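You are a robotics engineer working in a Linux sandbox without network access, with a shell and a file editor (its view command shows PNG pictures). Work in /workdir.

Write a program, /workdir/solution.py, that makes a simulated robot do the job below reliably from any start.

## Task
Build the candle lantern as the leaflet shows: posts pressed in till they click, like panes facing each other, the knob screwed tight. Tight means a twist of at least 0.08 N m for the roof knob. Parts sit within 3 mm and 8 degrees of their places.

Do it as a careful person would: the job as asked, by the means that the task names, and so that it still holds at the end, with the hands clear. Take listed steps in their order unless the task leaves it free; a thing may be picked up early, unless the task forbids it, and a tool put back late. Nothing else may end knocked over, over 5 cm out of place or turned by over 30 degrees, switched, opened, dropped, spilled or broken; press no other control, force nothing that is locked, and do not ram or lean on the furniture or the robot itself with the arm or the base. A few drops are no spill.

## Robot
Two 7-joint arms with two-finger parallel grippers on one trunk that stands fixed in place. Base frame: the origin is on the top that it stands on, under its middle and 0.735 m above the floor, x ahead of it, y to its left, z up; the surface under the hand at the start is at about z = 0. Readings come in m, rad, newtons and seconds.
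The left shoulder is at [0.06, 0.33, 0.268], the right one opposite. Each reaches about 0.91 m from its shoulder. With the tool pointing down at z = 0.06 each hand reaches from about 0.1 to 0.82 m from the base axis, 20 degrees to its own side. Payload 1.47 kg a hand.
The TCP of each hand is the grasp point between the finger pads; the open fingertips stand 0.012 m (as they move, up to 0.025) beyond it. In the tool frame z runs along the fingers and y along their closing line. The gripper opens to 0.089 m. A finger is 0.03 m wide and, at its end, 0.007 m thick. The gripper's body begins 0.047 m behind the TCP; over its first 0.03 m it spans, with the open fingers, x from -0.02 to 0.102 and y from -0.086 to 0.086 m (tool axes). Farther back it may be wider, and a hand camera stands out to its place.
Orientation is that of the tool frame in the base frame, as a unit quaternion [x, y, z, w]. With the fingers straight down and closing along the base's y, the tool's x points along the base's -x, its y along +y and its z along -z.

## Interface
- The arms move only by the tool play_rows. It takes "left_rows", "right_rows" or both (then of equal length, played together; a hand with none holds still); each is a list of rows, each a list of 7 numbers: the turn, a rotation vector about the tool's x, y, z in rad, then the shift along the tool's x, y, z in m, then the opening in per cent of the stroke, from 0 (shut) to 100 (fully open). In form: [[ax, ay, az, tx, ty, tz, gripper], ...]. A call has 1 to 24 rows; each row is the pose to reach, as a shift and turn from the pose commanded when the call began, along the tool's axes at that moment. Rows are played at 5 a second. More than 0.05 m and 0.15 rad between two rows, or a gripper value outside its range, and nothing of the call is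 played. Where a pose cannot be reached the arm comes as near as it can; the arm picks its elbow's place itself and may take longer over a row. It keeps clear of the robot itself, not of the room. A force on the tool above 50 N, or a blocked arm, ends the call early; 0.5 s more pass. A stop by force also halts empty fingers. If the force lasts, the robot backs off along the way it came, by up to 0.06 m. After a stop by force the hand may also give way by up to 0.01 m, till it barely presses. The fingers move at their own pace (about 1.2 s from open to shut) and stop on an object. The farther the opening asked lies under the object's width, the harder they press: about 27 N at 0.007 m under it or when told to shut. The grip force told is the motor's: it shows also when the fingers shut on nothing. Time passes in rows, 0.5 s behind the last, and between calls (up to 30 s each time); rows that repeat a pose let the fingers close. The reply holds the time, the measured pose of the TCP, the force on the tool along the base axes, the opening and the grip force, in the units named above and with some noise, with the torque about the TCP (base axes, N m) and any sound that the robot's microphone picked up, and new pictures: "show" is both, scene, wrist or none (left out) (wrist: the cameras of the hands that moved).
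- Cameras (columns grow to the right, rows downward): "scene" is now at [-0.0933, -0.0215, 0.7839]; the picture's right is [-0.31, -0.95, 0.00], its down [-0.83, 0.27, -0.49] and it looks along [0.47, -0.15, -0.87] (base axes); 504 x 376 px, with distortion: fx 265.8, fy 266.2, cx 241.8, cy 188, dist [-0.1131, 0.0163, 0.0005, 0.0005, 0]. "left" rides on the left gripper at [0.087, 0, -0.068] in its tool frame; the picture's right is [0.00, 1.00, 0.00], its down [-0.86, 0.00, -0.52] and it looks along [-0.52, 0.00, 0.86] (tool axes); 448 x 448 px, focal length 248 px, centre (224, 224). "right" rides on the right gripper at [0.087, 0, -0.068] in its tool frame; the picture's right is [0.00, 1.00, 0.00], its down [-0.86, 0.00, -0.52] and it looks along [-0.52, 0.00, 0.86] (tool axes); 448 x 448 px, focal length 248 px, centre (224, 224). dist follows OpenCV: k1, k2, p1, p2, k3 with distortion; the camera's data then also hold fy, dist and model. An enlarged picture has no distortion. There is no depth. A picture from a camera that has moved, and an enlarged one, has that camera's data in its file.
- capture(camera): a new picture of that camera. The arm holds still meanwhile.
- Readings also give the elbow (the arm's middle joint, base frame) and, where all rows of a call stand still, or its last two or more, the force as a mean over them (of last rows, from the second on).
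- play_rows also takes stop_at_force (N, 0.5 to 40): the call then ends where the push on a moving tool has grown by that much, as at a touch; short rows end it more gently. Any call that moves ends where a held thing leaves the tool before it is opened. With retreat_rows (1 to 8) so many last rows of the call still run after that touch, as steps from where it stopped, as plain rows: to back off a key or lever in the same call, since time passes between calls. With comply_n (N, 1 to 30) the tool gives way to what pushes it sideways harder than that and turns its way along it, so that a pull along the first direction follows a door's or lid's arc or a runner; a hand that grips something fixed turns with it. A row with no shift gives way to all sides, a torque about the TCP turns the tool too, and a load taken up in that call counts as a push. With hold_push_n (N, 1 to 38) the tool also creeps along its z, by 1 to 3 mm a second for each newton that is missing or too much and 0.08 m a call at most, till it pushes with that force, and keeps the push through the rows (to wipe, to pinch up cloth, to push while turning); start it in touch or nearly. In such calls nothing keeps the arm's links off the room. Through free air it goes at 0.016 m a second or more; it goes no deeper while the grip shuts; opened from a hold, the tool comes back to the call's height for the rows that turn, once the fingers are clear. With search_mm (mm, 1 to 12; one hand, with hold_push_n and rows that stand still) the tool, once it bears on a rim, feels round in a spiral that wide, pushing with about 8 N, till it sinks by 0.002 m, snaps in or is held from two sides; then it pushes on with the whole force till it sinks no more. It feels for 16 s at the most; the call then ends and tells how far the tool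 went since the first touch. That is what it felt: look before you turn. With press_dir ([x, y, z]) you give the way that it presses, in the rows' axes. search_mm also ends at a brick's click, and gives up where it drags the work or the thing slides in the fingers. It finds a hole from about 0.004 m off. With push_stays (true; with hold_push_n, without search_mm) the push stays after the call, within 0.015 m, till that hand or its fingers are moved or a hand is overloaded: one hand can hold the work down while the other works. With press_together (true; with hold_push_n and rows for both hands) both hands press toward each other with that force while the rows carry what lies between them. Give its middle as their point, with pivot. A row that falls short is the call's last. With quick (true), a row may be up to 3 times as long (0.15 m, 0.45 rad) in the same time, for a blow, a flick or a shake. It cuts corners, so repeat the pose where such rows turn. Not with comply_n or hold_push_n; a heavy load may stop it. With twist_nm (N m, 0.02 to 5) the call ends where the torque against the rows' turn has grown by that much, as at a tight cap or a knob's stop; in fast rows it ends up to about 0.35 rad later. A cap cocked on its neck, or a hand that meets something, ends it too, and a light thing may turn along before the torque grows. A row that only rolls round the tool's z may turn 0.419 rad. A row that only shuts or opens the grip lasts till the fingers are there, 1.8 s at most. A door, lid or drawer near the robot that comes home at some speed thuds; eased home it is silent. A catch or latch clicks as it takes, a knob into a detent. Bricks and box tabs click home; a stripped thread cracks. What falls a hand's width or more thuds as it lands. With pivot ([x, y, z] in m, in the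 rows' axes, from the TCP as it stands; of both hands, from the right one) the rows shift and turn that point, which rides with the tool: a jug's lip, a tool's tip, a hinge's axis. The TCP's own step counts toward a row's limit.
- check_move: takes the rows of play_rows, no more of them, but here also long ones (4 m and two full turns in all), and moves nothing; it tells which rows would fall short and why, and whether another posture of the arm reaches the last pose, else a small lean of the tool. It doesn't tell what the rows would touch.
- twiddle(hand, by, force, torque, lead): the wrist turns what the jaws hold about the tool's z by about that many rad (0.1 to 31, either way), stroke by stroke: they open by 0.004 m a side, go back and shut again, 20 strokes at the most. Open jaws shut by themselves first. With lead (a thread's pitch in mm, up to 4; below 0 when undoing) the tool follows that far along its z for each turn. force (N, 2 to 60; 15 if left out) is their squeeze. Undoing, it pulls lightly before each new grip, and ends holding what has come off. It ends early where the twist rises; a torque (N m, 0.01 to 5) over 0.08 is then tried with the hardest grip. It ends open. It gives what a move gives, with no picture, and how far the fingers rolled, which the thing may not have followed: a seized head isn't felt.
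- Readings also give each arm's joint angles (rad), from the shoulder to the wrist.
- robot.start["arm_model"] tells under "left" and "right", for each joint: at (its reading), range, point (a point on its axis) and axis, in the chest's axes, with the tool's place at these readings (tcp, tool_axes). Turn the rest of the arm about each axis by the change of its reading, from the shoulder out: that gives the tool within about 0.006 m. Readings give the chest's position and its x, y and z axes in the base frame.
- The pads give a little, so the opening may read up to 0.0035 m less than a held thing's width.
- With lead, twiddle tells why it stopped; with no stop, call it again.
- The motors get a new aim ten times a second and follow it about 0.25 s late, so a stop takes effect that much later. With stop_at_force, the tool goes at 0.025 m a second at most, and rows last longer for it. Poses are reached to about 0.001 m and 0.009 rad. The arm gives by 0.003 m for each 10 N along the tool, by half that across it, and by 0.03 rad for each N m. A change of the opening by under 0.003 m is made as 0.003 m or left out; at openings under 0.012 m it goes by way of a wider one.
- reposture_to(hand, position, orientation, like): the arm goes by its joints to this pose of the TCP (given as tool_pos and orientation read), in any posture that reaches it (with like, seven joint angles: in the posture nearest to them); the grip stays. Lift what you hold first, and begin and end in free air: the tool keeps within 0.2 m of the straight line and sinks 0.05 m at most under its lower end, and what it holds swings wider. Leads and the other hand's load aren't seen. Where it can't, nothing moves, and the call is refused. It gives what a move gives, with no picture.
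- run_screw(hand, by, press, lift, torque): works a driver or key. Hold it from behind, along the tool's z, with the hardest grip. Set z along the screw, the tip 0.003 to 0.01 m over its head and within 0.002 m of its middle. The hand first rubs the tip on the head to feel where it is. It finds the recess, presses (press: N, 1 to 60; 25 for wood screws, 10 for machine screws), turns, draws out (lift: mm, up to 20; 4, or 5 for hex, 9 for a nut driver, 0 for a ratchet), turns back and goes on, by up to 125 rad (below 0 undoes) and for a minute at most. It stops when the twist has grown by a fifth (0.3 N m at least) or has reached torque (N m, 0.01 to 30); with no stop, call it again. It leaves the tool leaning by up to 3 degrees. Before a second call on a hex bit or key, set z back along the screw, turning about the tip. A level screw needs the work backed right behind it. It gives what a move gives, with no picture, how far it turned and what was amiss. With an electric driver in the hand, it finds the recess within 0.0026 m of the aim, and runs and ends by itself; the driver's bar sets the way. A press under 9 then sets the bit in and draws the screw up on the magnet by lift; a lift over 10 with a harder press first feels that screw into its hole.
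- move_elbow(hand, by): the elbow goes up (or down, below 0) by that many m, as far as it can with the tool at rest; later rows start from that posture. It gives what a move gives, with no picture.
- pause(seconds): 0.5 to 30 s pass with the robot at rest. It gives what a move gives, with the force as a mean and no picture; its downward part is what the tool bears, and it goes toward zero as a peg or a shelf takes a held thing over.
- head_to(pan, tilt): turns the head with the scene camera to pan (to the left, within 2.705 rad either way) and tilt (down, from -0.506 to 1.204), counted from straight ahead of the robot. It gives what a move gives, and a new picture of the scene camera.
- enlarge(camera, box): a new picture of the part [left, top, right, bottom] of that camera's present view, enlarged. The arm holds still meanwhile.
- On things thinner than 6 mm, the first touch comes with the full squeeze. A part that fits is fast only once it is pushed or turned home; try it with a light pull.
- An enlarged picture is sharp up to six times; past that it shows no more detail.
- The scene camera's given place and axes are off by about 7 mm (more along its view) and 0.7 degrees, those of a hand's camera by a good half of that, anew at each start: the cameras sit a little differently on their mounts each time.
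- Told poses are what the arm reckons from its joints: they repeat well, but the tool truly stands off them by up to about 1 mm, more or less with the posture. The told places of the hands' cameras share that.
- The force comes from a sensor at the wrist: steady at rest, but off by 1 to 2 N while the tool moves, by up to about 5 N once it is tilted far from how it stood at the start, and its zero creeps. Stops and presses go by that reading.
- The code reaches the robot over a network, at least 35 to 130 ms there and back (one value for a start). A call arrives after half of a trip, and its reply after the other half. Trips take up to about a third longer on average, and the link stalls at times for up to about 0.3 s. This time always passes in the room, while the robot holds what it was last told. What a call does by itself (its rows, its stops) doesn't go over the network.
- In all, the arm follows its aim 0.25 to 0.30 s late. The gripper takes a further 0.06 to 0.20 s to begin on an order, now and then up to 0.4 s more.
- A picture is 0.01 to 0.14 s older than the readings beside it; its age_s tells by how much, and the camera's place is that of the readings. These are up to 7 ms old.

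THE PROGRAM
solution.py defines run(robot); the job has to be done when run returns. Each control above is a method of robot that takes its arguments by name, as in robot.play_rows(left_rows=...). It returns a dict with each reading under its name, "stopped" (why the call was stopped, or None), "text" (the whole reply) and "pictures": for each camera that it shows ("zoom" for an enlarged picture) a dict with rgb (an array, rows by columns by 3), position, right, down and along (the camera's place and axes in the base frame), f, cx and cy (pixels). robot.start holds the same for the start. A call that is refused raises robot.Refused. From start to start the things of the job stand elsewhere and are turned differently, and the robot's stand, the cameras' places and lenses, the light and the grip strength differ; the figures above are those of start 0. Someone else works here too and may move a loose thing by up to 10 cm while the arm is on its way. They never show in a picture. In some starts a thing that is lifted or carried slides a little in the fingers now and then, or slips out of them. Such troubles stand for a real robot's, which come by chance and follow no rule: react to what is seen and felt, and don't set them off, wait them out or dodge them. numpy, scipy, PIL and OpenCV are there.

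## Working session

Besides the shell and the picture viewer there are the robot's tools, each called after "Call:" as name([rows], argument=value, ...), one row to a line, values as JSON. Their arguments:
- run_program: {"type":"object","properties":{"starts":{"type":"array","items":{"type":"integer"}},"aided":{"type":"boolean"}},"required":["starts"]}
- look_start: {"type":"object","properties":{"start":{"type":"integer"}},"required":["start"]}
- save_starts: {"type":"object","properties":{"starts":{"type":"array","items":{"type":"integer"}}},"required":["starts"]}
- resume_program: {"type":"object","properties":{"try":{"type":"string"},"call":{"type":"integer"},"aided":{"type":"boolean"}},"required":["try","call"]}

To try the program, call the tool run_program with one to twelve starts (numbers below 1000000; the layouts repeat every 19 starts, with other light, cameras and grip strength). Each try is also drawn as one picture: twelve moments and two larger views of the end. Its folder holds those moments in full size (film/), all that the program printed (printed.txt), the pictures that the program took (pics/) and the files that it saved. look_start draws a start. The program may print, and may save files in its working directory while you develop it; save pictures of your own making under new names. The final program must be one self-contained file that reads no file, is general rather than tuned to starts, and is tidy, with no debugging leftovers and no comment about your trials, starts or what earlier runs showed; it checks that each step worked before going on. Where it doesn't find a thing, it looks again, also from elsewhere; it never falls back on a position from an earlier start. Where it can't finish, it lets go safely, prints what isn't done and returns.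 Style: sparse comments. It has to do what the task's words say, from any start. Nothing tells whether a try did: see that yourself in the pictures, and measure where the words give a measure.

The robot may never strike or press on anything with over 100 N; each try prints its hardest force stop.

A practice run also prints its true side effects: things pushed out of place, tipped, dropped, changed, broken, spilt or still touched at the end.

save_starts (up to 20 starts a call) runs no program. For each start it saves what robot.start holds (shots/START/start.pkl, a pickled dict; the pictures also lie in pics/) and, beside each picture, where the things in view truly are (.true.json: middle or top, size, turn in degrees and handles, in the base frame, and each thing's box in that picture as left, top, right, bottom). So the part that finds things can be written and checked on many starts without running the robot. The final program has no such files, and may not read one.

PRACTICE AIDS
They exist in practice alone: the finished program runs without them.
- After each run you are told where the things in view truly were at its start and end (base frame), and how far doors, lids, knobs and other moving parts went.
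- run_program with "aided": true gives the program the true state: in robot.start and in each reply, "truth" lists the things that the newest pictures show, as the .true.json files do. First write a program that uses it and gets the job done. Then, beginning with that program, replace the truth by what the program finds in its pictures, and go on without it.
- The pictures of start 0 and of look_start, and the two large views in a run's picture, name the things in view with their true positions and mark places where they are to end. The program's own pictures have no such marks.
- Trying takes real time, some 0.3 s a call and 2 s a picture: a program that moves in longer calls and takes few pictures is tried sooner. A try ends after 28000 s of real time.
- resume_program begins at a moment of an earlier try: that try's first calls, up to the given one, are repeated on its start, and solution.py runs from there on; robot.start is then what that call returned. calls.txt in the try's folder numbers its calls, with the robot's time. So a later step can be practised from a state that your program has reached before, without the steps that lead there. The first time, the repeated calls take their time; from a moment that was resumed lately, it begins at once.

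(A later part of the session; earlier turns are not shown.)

```bash
cd /workdir && cat src/a_geometry.py src/b_parts.py src/c_vision.py
```

```text
"""Builds the candle lantern: candle, posts, orange panes, white panes, roof, knob."""
import functools
import itertools
from typing import NamedTuple

import cv2
import numpy as np
from scipy.spatial import ConvexHull
from scipy.spatial.transform import Rotation

MM = 0.001
DEG = np.pi / 180
QUARTER = np.pi / 2
UP = np.array([0.0, 0.0, 1.0])
CORNERS = ((1, 1), (1, -1), (-1, 1), (-1, -1))


class Trouble(Exception):
    """A step did not go as planned."""


# ---------------------------------------------------------------- poses

def turn(vector):
    return Rotation.from_rotvec(np.array(vector, float)).as_matrix()


def rotvec(matrix):
    return Rotation.from_matrix(matrix).as_rotvec()


def pose(position=(0, 0, 0), rotation=np.eye(3)):
    T = np.zeros(np.broadcast_shapes(np.shape(position)[:-1], np.shape(rotation)[:-2]) + (4, 4))
    T[..., :3, :3], T[..., :3, 3], T[..., 3, 3] = rotation, position, 1
    return T


def spin(x=0.0, y=0.0, z=0.0):
    return pose(rotation=turn([x, y, z]))


def flat(position, yaw=0.0):
    return pose(position, turn(np.multiply.outer(yaw, UP)))


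def inverse(T):
    R = np.swapaxes(T[..., :3, :3], -1, -2)
    return pose(-(R @ T[..., :3, 3:])[..., 0], R)


def carry(T, points):
    points = np.asarray(points, float)
    return points @ np.swapaxes(T[..., :3, :3], -1, -2) + (T[..., None, :3, 3] if points.ndim > 1 else T[..., :3, 3])


def shifted(T, by):
    return pose(T[..., :3, 3] + by, T[..., :3, :3])


def raised(T, by):
    return shifted(T, np.multiply.outer(by, UP))


def backed(T, by):
    return T @ pose(np.multiply.outer(by, -UP))


def nudged(T, step, about=np.zeros(3)):
    """T shifted by step[:3] and turned by step[3:] about its own point `about`, in the outer axes."""
    R = turn(step[..., 3:]) @ T[..., :3, :3]
    return pose(carry(T, about) + step[..., :3] - R @ about, R)


def step_to(A, B):
    return np.concatenate([B[..., :3, 3] - A[..., :3, 3],
                           rotvec(B[..., :3, :3] @ np.swapaxes(A[..., :3, :3], -1, -2))], -1)


def between(A, B, stride, swing=0.1):
    step = step_to(A, B)
    count = int(max(1, np.ceil(norm(step[:3]) / stride), np.ceil(norm(step[3:]) / swing)))
    return nudged(A, np.outer(np.arange(1, count + 1) / count, step))


def yaw_of(T):
    return np.arctan2(T[1, 0] - T[0, 1], T[0, 0] + T[1, 1])


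def tilt_of(T):
    return np.arccos(np.clip(T[..., 2, 2], -1, 1))


def wrap(angle, period=2 * np.pi):
    return (angle + period / 2) % period - period / 2


def norm(v):
    return np.sqrt(np.square(v).sum(-1))


def unit(v):
    return v / np.maximum(norm(v)[..., None], 1e-12)


def compass(angle):
    return np.array([np.cos(angle), np.sin(angle), 0 * angle])


def circuit(count):
    return np.arange(count) * 2 * np.pi / count


# ---------------------------------------------------------------- shapes

class Solid:
    """A convex body with its planes, edges and triangles."""

    def __init__(self, points, colour=None):
        self.points, self.colour = np.array(points, float), colour
        hull = ConvexHull(self.points)
        box = np.c_[np.r_[np.eye(3), -np.eye(3)], np.r_[-self.points.max(0), self.points.min(0)]]
        planes = np.r_[hull.equations, box]
        self.planes = planes[np.unique(planes.round(5) + 0.0, axis=0, return_index=True)[1]]
        self.triangles, self.normals = self.points[hull.simplices], hull.equations[:, :3]
        self.edges = []
        for i, (corners, neighbours) in enumerate(zip(hull.simplices, hull.neighbors)):
            for k, j in enumerate(neighbours):
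                a, b = self.normals[i], self.normals[j]
                if i < j and a @ b < 0.9999:
                    self.edges.append((*self.points[np.delete(corners, k)], a, b, a @ b < 0.8))

    def distance(self, points):
        return (points @ self.planes[:, :3].T + self.planes[:, 3]).max(-1)


def square(half, z, at=(0, 0)):
    hx, hy = np.broadcast_to(half, 2)
    return [MM * np.array([at[0] + i * hx, at[1] + j * hy, z]) for i, j in ((1, 1), (-1, 1), (-1, -1), (1, -1))]


def circle(radius, z, at=(0, 0), sides=32):
    return [MM * (np.array([*at, z]) + radius * compass(a)) for a in circuit(sides)]


def block(x, y, z, colour=None):
    return Solid(MM * np.array(list(itertools.product(x, y, z))), colour)


def lathe(profile, colour=None, sides=32):
    return Solid([p for radius, z in profile for p in circle(radius, z, sides=sides)], colour)


def marking(loop, normal=UP):
    return [(a, b, normal, normal, True) for a, b in zip(loop, loop[1:] + loop[:1])]


def along_edges(edges, spacing, least=1):
    samples = []
    for a, b, n1, n2, crease in edges:
        count = int(np.clip(round(norm(b - a) / spacing), 1, 40))
        shares = (np.arange(count) + 0.5) / count if count >= least else np.linspace(0.3, 0.7, least)
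        samples += [(a + t * (b - a), unit(b - a), n1, n2, crease) for t in shares]
    return [np.array(column) for column in zip(*samples)]


class Shape:
    """Solids and markings as pictures show them; `bulk` is a plainer body for collisions and colours.

    `rests` lists how it can lie on a top, each as (tilt, range of headings, number of headings to try).
    Edges are sampled at `spacing`, and short ones `least` times.
    """

    def __init__(self, solids, markings=(), spacing=2 * MM, least=1, bulk=None, rests=(), glints=()):
        self.solids, self.bulk = solids, bulk or solids
        self.rests = [spin(z=span * k / count) @ spin(x=tilt) for tilt, span, count in rests for k in range(count)]
        self.colours = {s.colour for s in self.bulk} | set(glints)
        self.points = np.vstack([s.points for s in self.bulk])
        self.middle = (self.points.min(0) + self.points.max(0)) / 2
        self.radius = norm(self.points - self.middle).max()
        self.at, self.tangent, self.n1, self.n2, self.crease = along_edges(
            [e for s in solids for e in s.edges] + list(markings), spacing, least)
        skin = np.r_[self.points, along_edges([e for s in self.bulk for e in s.edges], 7 * MM)[0]]
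        self.skin = skin[np.unique((skin / (4 * MM)).round(), axis=0, return_index=True)[1]]

    def distance(self, points):
        return np.min([s.distance(points) for s in self.bulk], axis=0)

    @functools.lru_cache(None)
    def surface(self, count):
        """Evenly spread points on the coloured outside: places, normals, colours and the area of each."""
        triangles = np.concatenate([s.triangles for s in self.bulk])
        normals = np.concatenate([s.normals for s in self.bulk])
        colours = np.array([s.colour or "" for s in self.bulk for _ in s.normals])
        a, b, c = np.swapaxes(triangles, 0, 1)
        areas = np.cumsum(norm(np.cross(b - a, c - a)) / 2 * (colours != ""))
        index = np.arange(count) + 0.5
        face = np.searchsorted(areas, index / count * areas[-1])
        u, v = np.outer((0.7548777, 0.5698403), index) % 1
        u, v = np.where(u + v > 1, (1 - u, 1 - v), (u, v))
        places = a[face] + u[:, None] * (b - a)[face] + v[:, None] * (c - a)[face]
        outside = self.distance(places + 1e-4 * normals[face]) > 0
        return places[outside], normals[face][outside], colours[face][outside], areas[-1] / count


def blocked(eye, points, solids, grow):
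    """Which sight lines from the eye to the points cross one of the solids."""
    hit = np.zeros(len(points), bool)
    for solid in solids:
        start = solid.planes[:, :3] @ eye + solid.planes[:, 3] - grow
        rate = (points - eye) @ solid.planes[:, :3].T
        rate[np.abs(rate) < 1e-12] = 1e-12
        t = -start / rate
        hit |= np.where(rate < 0, t, 0).max(1, initial=0) < np.where(rate > 0, t, 1).min(1, initial=1)
    return hit


def gap(shape, poses, other, place, far=0.04):
    """The room between two shapes, for each pose of the first; no more than `far`."""
    relative = inverse(place) @ poses
    room = np.full(len(poses), far)
    for A, B, M in ((shape, other, relative), (other, shape, inverse(relative))):
        near = np.flatnonzero(B.distance(carry(M, A.middle)) < A.radius + far)
        points = carry(M[near], A.skin)
        close = (np.abs(points - B.middle) < B.points.max(0) - B.middle + far).all(-1)
        np.minimum.at(room, near[np.nonzero(close)[0]], B.distance(points[close]))
    return room


# The kit, in mm; each part's origin is the middle of its underside.
PITCH = 42
BASE_TOP, RING_TOP = 20, 25
TENON, SHOULDER, POST_TOP = 12, 112, 120
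PANE_HALF, PANE_TOP = 37, 99
CANDLE_RADIUS, CANDLE_TOP = 19.1, 17
ROOF_PLATE, CHIMNEY_FOOT, CHIMNEY_TOP, STUD_TOP = 8, 24, 42, 52
KNOB_RADIUS, KNOB_NECK, KNOB_TOP = 14, 15.4, 31

BASE = Shape(
    [block((-60, 60), (-60, 60), (0, BASE_TOP), "brown")],
    [e for i, j in CORNERS for e in marking(square(6.8, BASE_TOP, (i * PITCH, j * PITCH)))]
    + marking(circle(23, RING_TOP, sides=48)) + marking(circle(20.3, RING_TOP, sides=48)),
    spacing=3 * MM, rests=[(0, QUARTER, 6)])
POST = Shape(
    [Solid(square(4, 0) + square(5, 1) + square(5, TENON), "brown"),
     lathe(((3, SHOULDER), (3, POST_TOP - 2.5), (1.5, POST_TOP)), "yellow", 16),
     block((-4.6, 4.6), (-4.6, 4.6), (TENON, SHOULDER), "brown")]
    + [Solid(square(3.45, TENON, at) + square(3.45, SHOULDER - 2.5, at) + square(2.3, SHOULDER, at), "brown")
       for at in 5.55 * np.array(CORNERS)],
    spacing=3 * MM, rests=[(0, QUARTER, 1), (QUARTER, 2 * np.pi, 24)],
    bulk=[block((-9, 9), (-9, 9), (TENON, SHOULDER), "brown"), block((-5, 5), (-5, 5), (0, TENON), "brown"),
          block((-3, 3), (-3, 3), (SHOULDER, POST_TOP), "yellow")])
ORANGE_PANE, WHITE_PANE = (Shape([block((-PANE_HALF, PANE_HALF), (-1.5, 1.5), (0, PANE_TOP), colour)],
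                                 spacing=7 * MM, least=7, rests=[(0, np.pi, 12), (QUARTER, np.pi, 8)])
                           for colour in ("yellow", "white"))
CANDLE = Shape([lathe(((CANDLE_RADIUS, 0.8), (CANDLE_RADIUS, CANDLE_TOP)), sides=48)],
               marking(circle(CANDLE_RADIUS - 0.9, CANDLE_TOP, sides=48)), rests=[(0, 0, 1)],
               bulk=[lathe(((CANDLE_RADIUS, 0), (CANDLE_RADIUS, CANDLE_TOP - 0.1)), sides=16),
                     lathe(((CANDLE_RADIUS - 1, CANDLE_TOP - 0.2), (CANDLE_RADIUS - 1, CANDLE_TOP)), "red", 16)])
ROOF = Shape(
    [block((-60, 60), (-60, 60), (0, ROOF_PLATE), "brown"),
     Solid(square(36, ROOF_PLATE) + square(15, CHIMNEY_FOOT), "yellow"),
     lathe(((14, CHIMNEY_FOOT), (14, CHIMNEY_TOP)), "yellow"),
     lathe(((3, CHIMNEY_TOP), (3, STUD_TOP)), "yellow", 16)],
    [e for i, j in CORNERS for e in marking(circle(3.85, ROOF_PLATE, (i * PITCH, j * PITCH), 12))],
    spacing=3 * MM, rests=[(0, QUARTER, 6)], glints=["white"])
KNOB = Shape([lathe(((9, 0), (9, KNOB_NECK)), "brown"),
              lathe(((KNOB_RADIUS, KNOB_NECK), (KNOB_RADIUS, 25.4), (12.2, 27.5), (9, 29.3), (4.5, 30.6),
                     (1, KNOB_TOP)), "brown")],
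             rests=[(0, 0, 1), (72 * DEG, 2 * np.pi, 8)])
POST_SEATS = [pose(MM * np.array([i * PITCH, j * PITCH, BASE_TOP - TENON])) for i, j in CORNERS]
PANE_SEATS = [flat(MM * (PITCH * compass(a) + BASE_TOP * UP), a + QUARTER) for a in circuit(4)]
FRAME = Shape(BASE.solids + [Solid(carry(seat, s.points)) for seat in POST_SEATS for s in POST.solids[1:]],
              spacing=4 * MM)

# What stands around it.
BOARD_TOP = 9
BOARD = Shape([block((-370, 370), (-150, 150), (0, BOARD_TOP), "green")], spacing=10 * MM, rests=[(0, np.pi, 24)])
LEAFLET = Shape(
    [Solid([MM * np.array([x, y + dy, z + dz]) for x in (-210, 210) for y, z in ((-96.5, 5), (51, 264))
            for dy, dz in ((0, 0), (1.8, -0.9))], "paper"),
     Solid([MM * np.array([x, y, z]) for x in (-210, 210) for y, z in ((-96, 0), (52, 261), (96.5, 0))])],
    spacing=10 * MM, rests=[(0, 2 * np.pi, 24)])
CLEATS = Shape([block((-72, 72), (-40, 40), (0, 12), "wood"), block((-40, 40), (-72, 72), (0, 12), "wood")])
RACK = Shape([block((-31, 31), (-19, 19), (0, 14), "wood")])
STAND = Shape([block((-30, 30), (y - 4, y + 4), (0, 18), "wood") for y in (-7, 7)])


# The gripper, in its tool frame.
STROKE = 0.0887
PALM = 0.047


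def tip_reach(width):
    """How far the fingertips stand beyond the TCP at this opening."""
    return np.sqrt(0.055 ** 2 - (0.0355 - (STROKE - width) / 2) ** 2) - 0.030


@functools.lru_cache(None)
def gripper_shape(millimetres):
    y, z = millimetres / 2, tip_reach(millimetres * MM) / MM
    solids = [Solid(square((22, 50), -47) + square((32, 54), -100) + square((38, 48), -155))]
    fittings = [block((-60, -30), (-30, 30), (-125, -81)), block((72, 112), (-20, 20), (-102, -60)),
                Solid(square((10, 10), -90, (88, 0)) + square((10, 10), -135, (36, 0)))]
    for s in (1, -1):
        solids += [block((-15, 15), (s * (y + 1), s * (y + 7)), (z - 50, z)),
                   block((-15, 15), (s * (y + 1), s * (y + 13)), (z - 50, z - 10)),
                   Solid(square((17, 8), z - 42, (0, s * (y + 9))) + square((17, 10), z - 62, (0, s * (y + 12)))
                         + square((10, 6), z - 76, (0, s * (y + 38))) + square((10, 6), -75, (0, s * 40)))]
    return Shape(solids, spacing=5 * MM, bulk=solids + fittings)


def gripper(width):
    return gripper_shape(int(round(np.clip(width, 0, STROKE) / MM)))


# ---------------------------------------------------------------- pictures

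BOARD_GREEN = np.array([-0.34, 0.0, -0.14])
WORK_AREA = np.array([(0.04, -0.4), (0.95, 0.39)])


def ramp(value, low, high):
    return np.clip((value - low) / (high - low), 0, 1)


def colour_cast(views):
    """A camera's colour error, judged by the board's green."""
    pixels = np.log(np.concatenate([view.soft.reshape(-1, 3) for view in views]) + 4)
    hues = pixels - pixels[:, 1:2]
    green = (hues[:, 0] < -0.12) & (hues[:, 2] < 0.03) & (pixels[:, 1] > np.log(45))
    return np.median(hues[green], axis=0) - BOARD_GREEN if green.sum() > 500 else np.zeros(3)


class View:
    """A picture with its camera. `mount` and `cast` are that camera's corrections, shared by all its views."""

    def __init__(self, picture, mount, cast, covers=()):
        self.rgb = np.asarray(picture["rgb"])
        axes = np.array([picture[k] for k in ("right", "down", "along")], float).T
        self.told = pose(picture["position"], Rotation.from_matrix(axes).as_matrix())
        self.mount, self.cast, self.covers = mount, cast, list(covers)
        self.f = float(picture["f"])
        self.centre = np.array([picture["cx"], picture["cy"]], float) - 0.5
        self.size = np.array(self.rgb.shape[1::-1])
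        self.soft = cv2.GaussianBlur(self.rgb.astype(np.float32), (0, 0), 0.7)

    @property
    def camera(self):
        return self.told @ self.mount

    def colours(self):
        """For each of the kit's colours, how much each pixel is of it, from 0 to 1."""
        r, g, b = np.moveaxis(np.log(self.soft + 4) - self.cast.astype(np.float32), -1, 0)
        warm, cool, light = r - g, b - g, np.exp(g)
        green = ramp(-warm, 0.12, 0.22)
        yellow = ramp(-cool - 0.6 * np.maximum(warm - 0.35, 0), 0.42, 0.6)
        red = ramp(warm, 0.4, 0.55) * ramp(cool, -0.06, 0)
        glare = ramp(warm + 0.9 * cool, 0.05, 0.11) * ramp(warm, 0.08, 0.13) * ramp(light, 75, 95)
        brown = np.maximum(ramp(warm, 0.3, 0.4), glare) * (1 - red) * (1 - yellow)
        paper = ramp(-warm, -0.2, -0.13) * (1 - green) * (1 - glare) * ramp(light, 45, 65)
        white = paper * ramp(-cool, 0.01, 0.05)
        either = np.maximum.reduce([yellow, red, brown]) / 2
        return dict(green=np.maximum(green, np.maximum(either, paper / 2)), paper=np.maximum(paper, either),
                    yellow=yellow, red=red, brown=brown, white=white)

    def work_area(self):
        pixels = np.moveaxis(np.mgrid[:self.size[1], :self.size[0]][::-1], 0, -1)
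        rays = np.dstack([pixels - self.centre, np.full(self.size[::-1], self.f)]) @ self.camera[:3, :3].T
        ground = self.camera[:2, 3] + rays[..., :2] * self.camera[2, 3] / np.maximum(-rays[..., 2:], 1e-6)
        return ((ground > WORK_AREA[0]) & (ground < WORK_AREA[1])).all(-1)

    def pixel(self, local):
        return local[..., :2] / np.maximum(local[..., 2:], 5 * MM) * self.f + self.centre

    def project(self, points):
        return self.pixel(carry(inverse(self.camera), points))

    def contains(self, pixels, margin=0):
        return ((pixels >= margin) & (pixels <= self.size - 1 - margin)).all(-1)

    def uncovered(self, others):
        """1 where the picture shows the work area, and neither the gripper nor one of the others; else 0."""
        mask = self.work_area.astype(np.uint8)
        for shape, place in self.covers + list(others):
            for solid in shape.solids:
                local = carry(inverse(self.camera) @ place, solid.points)
                if local[:, 2].max() > 0.03:
                    outline = cv2.convexHull(self.pixel(local).round().astype(np.int32))
                    cv2.fillConvexPoly(mask, outline, 0)
                    cv2.polylines(mask, [outline], True, 0, int(2 + self.f * 3 * MM / max(local[:, 2].mean(), 0.1)))
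        mask[int(self.centre[1] + 0.6 * self.f):] = 0
        return mask


def visible_edges(view, shape, T, camera, others):
    eye = carry(inverse(T), camera[:3, 3])
    sight = unit(eye - shape.at)
    facing1, facing2 = (sight * shape.n1).sum(1) > 0, (sight * shape.n2).sum(1) > 0
    local = carry(inverse(camera) @ T, shape.at)
    index = np.flatnonzero(((facing1 != facing2) | (facing1 & shape.crease)) & (local[:, 2] > 0.02)
                           & view.contains(view.pixel(local), 3)
                           & (np.abs((sight * shape.tangent).sum(1)) < 0.985))
    index = index[~blocked(eye, shape.at[index], shape.solids, -0.05 * MM)]
    for other, place in view.covers + list(others):
        to_other = inverse(place) @ T
        points = shape.at[index] + 1.5 * MM * sight[index]
        index = index[~blocked(carry(to_other, eye), carry(to_other, points), other.solids, 0.4 * MM)]
    return index


def edge_peaks(view, pixels, normals, reach, count=6):
    """The strongest colour steps along each normal: their offsets in pixels and strengths from 0 to 1."""
    steps = np.arange(-reach - 2, reach + 3)
    line = pixels[:, None] + steps[None, :, None] * normals[:, None]
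    along = normals[:, None, ::-1] * [1, -1]
    profile = 0
    for side in (-3, -1.5, 0, 1.5, 3):
        grid = (line + side * along).astype(np.float32)
        profile = profile + cv2.remap(view.soft, grid, None, cv2.INTER_LINEAR, borderMode=cv2.BORDER_REPLICATE) / 5
    step = profile[:, 2:] - profile[:, :-2]
    light = step.mean(-1, keepdims=True)
    slope = np.sqrt(light[..., 0] ** 2 + 4 * ((step - light) ** 2).sum(-1))
    before, here, after = slope[:, :-2], slope[:, 1:-1], slope[:, 2:]
    floor = np.maximum(0.05 * (profile[:, 2:-2].mean(-1) + 12), 2.5 * np.percentile(slope, 30))
    strength = np.where((here >= before) & (here > after), here ** 2 / (here ** 2 + floor ** 2), 0)
    offset = steps[2:-2] + np.clip(0.5 * (before - after) / np.minimum(before - 2 * here + after, -1e-3), -1, 1)
    best = np.argsort(-strength * (1 - 0.3 * np.abs(steps[2:-2]) / reach), axis=1)[:, :count]
    return np.take_along_axis(offset, best, 1), np.take_along_axis(strength, best, 1)


def fit_edges(views, shape, place, sigma, others=(), rounds=3, starts=40):
    """Finds the parameters that lay the shape's edges on the pictures' edges.

    place(x, view) gives the shape's pose and the camera's; x is 0 +- sigma beforehand.
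    Returns x and the share of the edges that the pictures bear out.
    """
    sigma = np.array(sigma, float)
    size = len(sigma)
    x, support = np.zeros(size), 0.0
    random = np.random.default_rng(0)
    for spread in [1.0, 0.3, 0.1, 0.05, 0.05][:rounds]:
        rows = []
        for view in views:
            T, camera = place(x * sigma, view)
            index = visible_edges(view, shape, T, camera, others)
            if len(index) == 0:
                continue
            at, M = shape.at[index], inverse(camera) @ T
            pixels = view.pixel(carry(M, at))
            normals = unit(view.pixel(carry(M, at + 1e-4 * shape.tangent[index])) - pixels)[:, ::-1] * [1, -1]
            slopes = []
            for step in 0.01 * np.eye(size):
                T, camera = place((x + step) * sigma, view)
                slopes.append(((view.pixel(carry(inverse(camera) @ T, at)) - pixels) * normals).sum(1) / 0.01)
            J = np.array(slopes).T
            reach = int(np.clip(2.5 * spread * np.percentile(norm(J), 80), 5, 70))
            blur = np.maximum(0.7, 0.12 * MM * view.f / carry(M, at)[:, 2])
            rows.append((J, blur, *edge_peaks(view, pixels, normals, reach)))
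        if sum(len(r[0]) for r in rows) < 4:
            return x * sigma, 0.0
        J, blur, offset, strength = (np.concatenate(r).astype(np.float32) for r in zip(*rows))
        trust = min(1.0, 60 / len(J))
        steps = random.normal(size=(starts if spread > 0.2 else 6, size)) * spread
        steps[0] = 0
        pairs = (J[:, :, None] * J[:, None, :]).reshape(len(J), -1)
        for wide in (0.3, 0.2, 0.14, 0.1, 0.07, 0.04, 0.02, 0.01, 0, 0):
            width = blur + wide * spread * norm(J)
            miss = (offset - (steps.astype(np.float32) @ J.T)[..., None]) / width[:, None]
            match = strength / (1 + miss ** 2 / 2) ** 2
            nearest = match.argmax(-1)
            weight = match.max(-1) * trust / width ** 2
            target = offset[np.arange(len(J)), nearest]
            system = (weight @ pairs).reshape(-1, size, size) + np.eye(size)
            steps = np.linalg.solve(system, ((weight * target) @ J - x)[..., None])[..., 0]
        score = match.max(-1).sum(1) * trust - ((x + steps) ** 2).sum(1) / 2
        best = score.argmax()
        x, support = x + steps[best], float(match[best].max(-1).mean())
    return x * sigma, support


def refine(views, shape, T, sigma, others=(), **options):
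    """The pose near T that the pictures show; sigma is its doubt in mm and degrees."""
    doubt = np.r_[np.array(sigma[:3]) * MM, np.radians(sigma[3:])]
    x, support = fit_edges(views, shape, lambda x, view: (nudged(T, x, shape.middle), view.camera),
                           doubt + 1e-6, others, **options)
    return nudged(T, x, shape.middle), support


def calibrate(views, mount, base, others):
    """Corrects a camera's mount by views of the base from several sides; returns the base's pose and the support."""
    for doubt, starts in ((1.0, 200), (0.5, 100), (0.2, 40)):
        def moved(x):
            return nudged(base, np.r_[x[:3], 0, 0, x[3]])

        def remounted(x):
            return pose(x[4:7], turn(x[7:]))

        sigma = doubt * np.r_[[5 * MM] * 3, DEG, [6 * MM] * 3, [0.6 * DEG] * 3]
        x, support = fit_edges(views, BASE, lambda x, view: (moved(x), view.camera @ remounted(x)), sigma, others,
                               starts=starts)
        base, mount[:] = moved(x), mount @ remounted(x)
    return base, support


def hangs_down(views, pane):
    """Whether the pose of a pane has it upside down: by the slant of its leaves if it has any, else by its tilt."""
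    x, z = np.meshgrid(np.arange(-23.5, 24), np.arange(20.5, PANE_TOP - 20))
    face = carry(pane, MM * np.dstack([x, 0 * x, z]))
    slant, contrast = 0, 1e-9
    for view in views:
        up, across = np.gradient(cv2.remap(view.soft[..., 0].copy(), view.project(face).astype(np.float32), None,
                                           cv2.INTER_LINEAR))
        slant, contrast = slant + (np.sign(x) * up * across).sum(), contrast + (up ** 2 + across ** 2).sum()
    debug('   slant %.2f' % (slant / contrast))
    return slant / contrast > 0.08 * pane[2, 2]


class Evidence:
    """Rates poses of a shape by how much of its colours they cover in some views."""

    def __init__(self, views, shape, others):
        self.views, self.shape = views, shape
        self.places, self.normals, colours, self.area = shape.surface(400)
        names, self.layer = np.unique(colours, return_inverse=True)
        self.maps = []
        for view in views:
            layers, bare = [], view.uncovered(others)
            for name in names:
                alike = [(other, place) for other, place in others if other.colours & {name, None}]
                layers.append(np.maximum(2 * view.colours[name] - 1, -1.0 * bare) * view.uncovered(alike))
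            self.maps.append(np.pad(layers, ((0, 0), (1, 1), (1, 1))))

    def rate(self, poses, every=1):
        """The area that agrees less the area that doesn't, and the area seen, summed over the views."""
        places, normals, layer = self.places[::every], self.normals[::every], self.layer[::every]
        gain, seen = np.zeros((2, len(poses)))
        for view, layers in zip(self.views, self.maps):
            M = (inverse(view.camera) @ poses).astype(np.float32)
            R, at = M[:, :3, :3], M[:, :3, 3]
            x, y, z = (R[:, k] @ places.T.astype(np.float32) + at[:, k, None] for k in range(3))
            facing = np.maximum(0, -np.einsum("nij,ni->nj", R, unit(carry(M, self.shape.middle))) @ normals.T)
            scale = view.f / np.maximum(z, 5 * MM)
            columns, rows = ((v * scale + c + 1.5).clip(0, n + 1).astype(int)
                             for v, c, n in zip((x, y), view.centre, view.size))
            value = layers[layer, rows, columns] * facing
            gain += value.sum(1)
            seen += np.abs(value).sum(1)
        return gain * self.area * every, seen * self.area * every

    def improve(self, T, spread, settle):
        """Climbs from T by random steps that shrink; `settle` keeps the tried poses out of the top."""
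        random = np.random.default_rng(0)
        best = T[None]
        for scale in np.geomspace(1, 0.08, 14):
            steps = random.normal(size=(120, 6)) * spread * scale * (random.random((120, 6)) < 0.6)
            tried = np.r_[best, settle(nudged(best[np.arange(120) % len(best)], steps, self.shape.middle))]
            best = tried[np.argsort(-self.rate(tried)[0])[:5]]
        return best[0]
```

```bash
cd /workdir && cat src/d_arm.py src/e_moves.py src/f_kinds.py
```

```text
# ---------------------------------------------------------------- the arms

class Chain:
    """An arm's kinematics, kept to postures with the elbow up and in front of the robot's back."""

    def __init__(self, model, chest):
        self.at = np.array(model["at"])
        self.low, self.high = np.array(model["range"]).T + np.outer((1, -1), [0.1] * 6 + [0.25])
        self.low[3] = 0.7
        self.points = carry(chest, model["point"])
        self.axes = unit(np.array(model["axis"]) @ chest[:3, :3].T)
        self.tool = chest @ pose(model["tcp"], np.array(model["tool_axes"]).T)
        self.shoulder = self.points[0]

    def forward(self, joints):
        T, points, axes = np.eye(4)[None].repeat(len(joints), 0), [], []
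        for point, axis, angle in zip(self.points, self.axes, (joints - self.at).T):
            points.append(carry(T, point))
            axes.append(T[:, :3, :3] @ axis)
            R = turn(np.outer(angle, axis))
            T = T @ pose(point - R @ point, R)
        return T @ self.tool, np.stack(points, 1), np.stack(axes, 1)

    def solve(self, tools, any_roll=False):
        """Joint angles for each tool pose, and how strained they are (inf where out of reach)."""
        joints = np.tile([0, 0.1, 0, 1.7, 0, 1.3, 0.0], (len(tools), 1))
        out = backed(tools, 0.25)[:, :3, 3] - self.shoulder
        joints[:, 0] = np.arctan2(out[:, 1], out[:, 0]) * self.axes[0, 2]
        T, _, axes = self.forward(joints)
        joints[:, 6] = np.arctan2((np.cross(T[:, :3, 0], tools[:, :3, 0]) * axes[:, 6]).sum(1),
                                  (T[:, :3, 0] * tools[:, :3, 0]).sum(1))
        weights = np.array([1, 1, 1, 0.25, 0.25, 0.25])
        for _ in range(16):
            T, points, axes = self.forward(joints)
            miss = step_to(T, tools) * weights
            J = np.concatenate([np.cross(axes, T[:, None, :3, 3] - points), axes], -1) * weights
            J[:, 2] = 0
            damping = (1e-5 + 0.1 * norm(miss) ** 2)[:, None, None] * np.eye(7)
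            joints += np.linalg.solve(J @ np.swapaxes(J, 1, 2) + damping, J @ miss[..., None])[..., 0].clip(-0.6, 0.6)
        joints[:, 4:7:2] = wrap(joints[:, 4:7:2])
        spare = np.minimum(joints - self.low, self.high - joints)[:, :6 if any_roll else 7]
        strain = np.square(np.maximum(0, 1 - spare / 0.4)).sum(1) + 0.2 * np.maximum(0, 0.5 - np.abs(joints[:, 5]))
        return joints, np.where((norm(miss) < 3e-4) & (spare.min(1) > 0) & (points[:, 3, 0] > -0.04), strain, np.inf)

    def links(self, joints):
        """Centres of the balls that hold the arm from the elbow to the flange."""
        T, points, _ = self.forward(joints)
        forearm = points[:, 3, None] + np.linspace(0, 1, 6)[:, None] * (points[:, 4, None] - points[:, 3, None])
        return np.concatenate([forearm, carry(T, [(0, 0, -0.19), (0, 0, -0.25)])], 1)


def percent(width):
    return float(np.clip(width / STROKE * 100, 0, 100))


class Hand:
    """One arm with its gripper and camera."""

    def __init__(self, robot, side):
        self.robot, self.side, self.reply = robot, side, robot.start
        start = robot.start
        self.chain = Chain(start["arm_model"][side], pose(start["chest position"], np.array(start["chest axes"]).T))
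        self.outward = np.sign(self.chain.shoulder[1])
        self.opening = STROKE
        self.mount, self.cast = np.eye(4), np.zeros(3)
        view = View(start["pictures"][side], self.mount, self.cast)
        self.told_lens, self.f, self.size = inverse(self.tool) @ view.told, view.f, view.size
        self.holding, self.held, self.way_back = None, None, None
        self.parked = False
        self.free, self.sounds = np.zeros(6), ""

    def reading(self, name):
        return np.array(self.reply[f"{self.side}_{name}"], float)

    @property
    def tool(self):
        return pose(self.reading("tool_pos"), Rotation.from_quat(self.reading("orientation")).as_matrix())

    @property
    def lens(self):
        return self.told_lens @ self.mount

    @property
    def load(self):
        return np.r_[self.reading("contact_force"), self.reading("moment")]

    @property
    def push(self):
        """The load over what it was when the tool was last free."""
        return self.load - self.free

    @property
    def width(self):
        return float(self.reading("width"))

    def call(self, name, **arguments):
        try:
            self.reply = {**self.reply, "stopped": None, **getattr(self.robot, name)(**arguments)}
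        except self.robot.Refused as refusal:
            raise Trouble(f"{name} was refused: {refusal}") from None
        self.sounds += " ".join(line for line in self.reply["text"].splitlines() if "heard" in line)
        stopped = self.reply["stopped"] or ""
        if self.holding and ("left the tool" in stopped or self.width < self.opening + 1.2 * MM):
            part, self.holding = self.holding, None
            part.pose, part.lost = self.tool @ self.held, True
            raise Trouble(f"the {part.name} slipped out")
        return stopped

    def play(self, poses, **options):
        """Runs through the poses; returns whether a touch that was asked for ended that."""
        for first in range(0, len(poses), 22):
            moves = inverse(self.tool) @ np.array(poses[first:first + 22])
            rows = [[*map(float, rotvec(M[:3, :3])), *map(float, M[:3, 3]), percent(self.opening)] for M in moves]
            stopped = self.call("play_rows", **{f"{self.side}_rows": rows}, **options)
            if "as much as was asked" in stopped:
                return True
            if stopped:
                raise Trouble(f"the {self.side} arm was stopped: {stopped}")
        return False

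    def line(self, goal, stride=0.02, **options):
        return self.play(between(self.tool, goal, stride), **options)

    def settle(self, goal, within=0.3 * MM):
        for _ in range(3):
            step = step_to(self.tool, goal)
            if norm(step[:3]) < within and norm(step[3:]) < within / 0.1:
                break
            self.play([*between(self.tool, goal, 0.015), goal])

    def reposture(self, tool, joints):
        self.call("reposture_to", hand=self.side, position=tool[:3, 3].tolist(), like=joints.tolist(),
                  orientation=Rotation.from_matrix(tool[:3, :3]).as_quat().tolist())

    def rest(self):
        self.play([self.tool] * 2)

    def grip(self, width):
        self.opening = width
        self.play([self.tool])

    def look(self, points=None, margin=12 * MM):
        """A picture of what the camera sees now, enlarged around the points if there are any."""
        if points is None:
            self.call("capture", camera=self.side)
        else:
            local = carry(inverse(self.tool @ self.lens), points)
            pixels = (local[:, :2] / np.maximum(local[:, 2:], 0.02) * self.f + self.size / 2).clip(0, self.size)
            side = np.ptp(pixels, axis=0).max() + 2 * margin * self.f / max(local[:, 2].mean(), 0.05)
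            side = int(np.clip(side, self.size.min() / 6 + 1, self.size.min()))
            corner = ((pixels.min(0) + pixels.max(0) - side) / 2).clip(0, self.size - side).astype(int).tolist()
            self.call("enlarge", camera=self.side, box=corner + [c + side for c in corner])
        picture = self.reply["pictures"][self.side if points is None else "zoom"]
        return View(picture, self.mount, self.cast, [(gripper(self.width), self.tool)])

    def aimed(self, eye, target, ahead):
        """The tool pose that has the camera look from eye to target, with the fingers toward `ahead`."""
        along = unit(np.subtract(target, eye))
        right = unit(np.cross(ahead, along))
        return pose(eye, np.stack([right, np.cross(along, right), along], -1)) @ inverse(self.lens)


# ---------------------------------------------------------------- getting about

LINK_RADIUS = 0.055
TABLE = Shape([block((-500, 1500), (-1000, 1000), (-300, 0))])
MAST = Shape([block((-100, 82), (-48, 48), (0, 120)), block((-100, 40), (-22, 22), (0, 900))])
ARM_FOOT = Shape([block((-75, 75), (-75, 75), (0, 230))])


class Thing:
    def __init__(self, name, shape, place=None):
        self.name, self.shape, self.pose = name, shape, place
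        self.lost = place is None

    @property
    def middle(self):
        return carry(self.pose, self.shape.middle)

    @property
    def points(self):
        return carry(self.pose, self.shape.points)

    def around(self, reach):
        return (self.middle[:2] + [[-reach], [reach]]).clip(*WORK_AREA)


def room_for(shape, poses, things):
    return np.min([gap(shape, poses, thing.shape, thing.pose) for thing in things], axis=0)


def room_for_arm(hand, tools, joints, widths, things):
    """The least room around the gripper and the arm at each of the poses."""
    links = hand.chain.links(joints)
    room = np.min([room_for(shape, tools, things) for shape in set(map(gripper, widths))], axis=0)
    for thing in things:
        room = np.minimum(room, thing.shape.distance(carry(inverse(thing.pose), links)).min(1) - LINK_RADIUS)
    return room


def overhead(hand, tool, joints, level):
    """A posture near the given one with the tool at least that high, drawn in or out as the reach needs."""
    outward = unit((tool[:3, 3] - hand.chain.shoulder) * [1, 1, 0])
    shifts = np.outer([0, -0.02, -0.04, 0.04, -0.07, 0.08, -0.11, -0.16], outward) + UP * max(0, level - tool[2, 3])
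    options, strain = hand.chain.solve(shifted(tool, shifts), any_roll=True)
    if not np.isfinite(strain).any():
        return joints
    found = options[np.isfinite(strain).argmax()]
    found[6] = np.clip(joints[6] + wrap(found[6] - joints[6]), hand.chain.low[6], hand.chain.high[6])
    return found


def sweep(hand, stops):
    """Postures along the joints' way through the stops, close enough together to be played as rows."""
    path = [stops[0]]
    for a, b in zip(stops, stops[1:]):
        probe = hand.chain.forward(np.linspace(a, b, 9))[0]
        steps = step_to(probe[:-1], probe[1:])
        count = int(np.ceil(8 * max(norm(steps[:, :3]).max() / 0.03, norm(steps[:, 3:]).max() / 0.125)))
        path += [*np.linspace(a, b, count + 1)[1:], b]


def route(hand, goal, things, high=False):
    """Postures through which the hand, with what it holds, gets to the goal clear of the things."""
    (start, end), strain = hand.chain.solve(np.array([hand.tool, goal]))
    if not np.isfinite(strain[1]):
        raise Trouble(f"the {hand.side} hand cannot reach {goal[:3, 3].round(2)}")
    actual = hand.reading("joint angles")
    start[6] = actual[6] + wrap(start[6] - actual[6])
    if norm(step_to(hand.chain.forward(start[None])[0][0], hand.tool)) > 0.01:
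        start = actual

    def candidates():
        if not high:
            yield [start, end]
        for level in (0.3, 0.36, 0.42) if high else (0.14, 0.2, 0.25, 0.3, 0.36, 0.42):
            above_start, above_end = overhead(hand, hand.tool, start, level), overhead(hand, goal, end, level)
            yield [start, above_start, above_end, end]

    best = (-np.inf, None)
    for stops in candidates():
        path = sweep(hand, stops)
        path = np.insert(path, range(1, len(path)), (path[1:] + path[:-1]) / 2, axis=0)
        tools = hand.chain.forward(path)[0]
        room = room_for_arm(hand, tools, path, [hand.width] + [hand.opening] * (not hand.holding), things)
        if hand.holding:
            room = np.minimum(room, room_for(hand.holding.shape, tools @ hand.held, things))
        gone = np.r_[0, np.cumsum(norm(np.diff(tools[:, :3, 3], axis=0)))]
        wanted = np.minimum(0.025, np.minimum(room[0] + 0.15 * gone, room[-1] + 0.15 * (gone[-1] - gone)) - 2 * MM)
        if (room >= wanted).all():
            return stops
        if room.min() > min(3 * MM, room[0] - MM, room[-1] - MM):
            best = max(best, ((room - wanted).min(), stops), key=lambda option: option[0])
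    if best[1] is None:
        raise Trouble(f"the {hand.side} hand has no clear way to {goal[:3, 3].round(2)}")
    return best[1]


def travel(hand, goal, things):
    twisted = abs(hand.reading("joint angles")[2]) > 0.7
    stops = route(hand, goal, things, high=twisted)
    if twisted:
        tools = hand.chain.forward(sweep(hand, stops[:2]))[0]
        hand.play(tools)
        hand.reposture(tools[-1], stops[1])
        stops = stops[1:]
    hand.play(hand.chain.forward(sweep(hand, stops))[0])
    if norm(step_to(hand.tool, goal)) > 0.05:
        raise Trouble(f"the {hand.side} hand fell short of {goal[:3, 3].round(2)}")


# ---------------------------------------------------------------- how each part is taken and where it goes

class Grasps(NamedTuple):
    """Tool poses in a part's frame, with their costs and the part's width between the jaws."""
    tools: np.ndarray
    costs: np.ndarray
    width: float
    squeeze: float


def grasps(width, heights, spins, depths, leans=(0,), squeeze=7):
    """Fingers down the part's axis, spun about it, then leaned about a point `depth` beyond the TCP."""
    tools, costs = zip(*[(pose(UP * height * MM) @ spin(z=angle) @ spin(y=np.pi + lean) @ pose(-UP * depth * MM),
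                          2 * abs(lean) + 0.05 * (depth - depths[0]) + 0.01 * abs(height - heights[0]))
                         for height in heights for angle in spins for depth in depths for lean in leans])
    return Grasps(np.array(tools), np.array(costs), width * MM, squeeze * MM)


def both_ways(*angles):
    return [sign * angle for angle in angles for sign in (1, -1)]


def end_to_end(length, depths, cant):
    """Grasps that close along a round part's axis, or `cant` off it."""
    middle = pose(UP * length * MM / 2)
    tools, costs = zip(*[(middle @ spin(z=angle) @ spin(x=QUARTER) @ spin(x=off) @ spin(z=roll)
                          @ pose((aside * MM, 0, -depth * MM)), 0.05 * (depth - depths[0] + abs(aside)))
                         for angle in circuit(24) for off in (0, -cant, cant) for roll in circuit(2)
                         for depth in depths for aside in (0, -6, 6)])
    return Grasps(np.array(tools), np.array(costs), length * MM, 7 * MM)


class Kind(NamedTuple):
    seats: list         # its places, in the frame of what bears it
    turns: int          # headings in which it fits a seat
    guide: Shape        # what pictures show of the seat's surroundings
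    entry: float        # height over the seat at which it begins to go in
    sunk: float         # height under which it surely is in
    upright: Grasps     # grasps to fit it with
    fallen: Grasps      # grasps to stand it up with
    fastening: str = ""
    spare: tuple = ()   # further grasps that only serve to move it


CANDLE_KIND = Kind([pose(UP * BASE_TOP * MM)], 24, BASE, (RING_TOP - BASE_TOP) * MM, 3 * MM,
                   grasps(2 * CANDLE_RADIUS, [12], circuit(24), [19], squeeze=4),
                   grasps(2 * CANDLE_RADIUS, [10], circuit(24), [22, 25], both_ways(0.3, 0.6), squeeze=4))
POST_KIND = Kind(POST_SEATS, 4, BASE, TENON * MM, 6 * MM,
                 grasps(18, [POST_TOP - 57], circuit(4), [12]),
                 grasps(18, [90, 65], circuit(4), [18, 21, 24, 27], both_ways(0.5, 0.8, 1.05, 1.3, QUARTER)),
                 "press")
PANE_KIND = Kind(PANE_SEATS, 2, FRAME, (SHOULDER - TENON) * MM, 12 * MM,
                 grasps(3, [PANE_TOP - 14], circuit(2), [12], [0, *both_ways(0.15, 0.3, 0.45, 0.6)]),
                 grasps(2 * PANE_HALF, [45, 30, 60, 18], both_ways(QUARTER),
                        tip_reach(2 * PANE_HALF * MM) / MM - np.array([10, 6, 3, 0]), both_ways(QUARTER), squeeze=5))
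ROOF_KIND = Kind([pose(UP * (BASE_TOP - TENON + SHOULDER) * MM)], 4, FRAME, (POST_TOP - SHOULDER) * MM, 4 * MM,
                 grasps(28, [33], circuit(24), [20]),
                 grasps(28, [35], circuit(24), [22], both_ways(0.3, 0.6)))
KNOB_KIND = Kind([pose(UP * CHIMNEY_TOP * MM)], 24, ROOF, (STUD_TOP - CHIMNEY_TOP) * MM, 8.3 * MM,
                 grasps(2 * KNOB_RADIUS, [20], circuit(24), [16]),
                 grasps(2 * KNOB_RADIUS, [20], circuit(24), [15, 19, 23], both_ways(0.3, 0.55, 0.8, 1.05, 1.4)),
                 "screw", (end_to_end(KNOB_TOP, [16, 19], 0.3),))


class Part(Thing):
    def __init__(self, name, shape, kind, host):
        super().__init__(name, shape)
        self.kind, self.host = kind, host
        self.seat = None
        self.fastened = not kind.fastening
```

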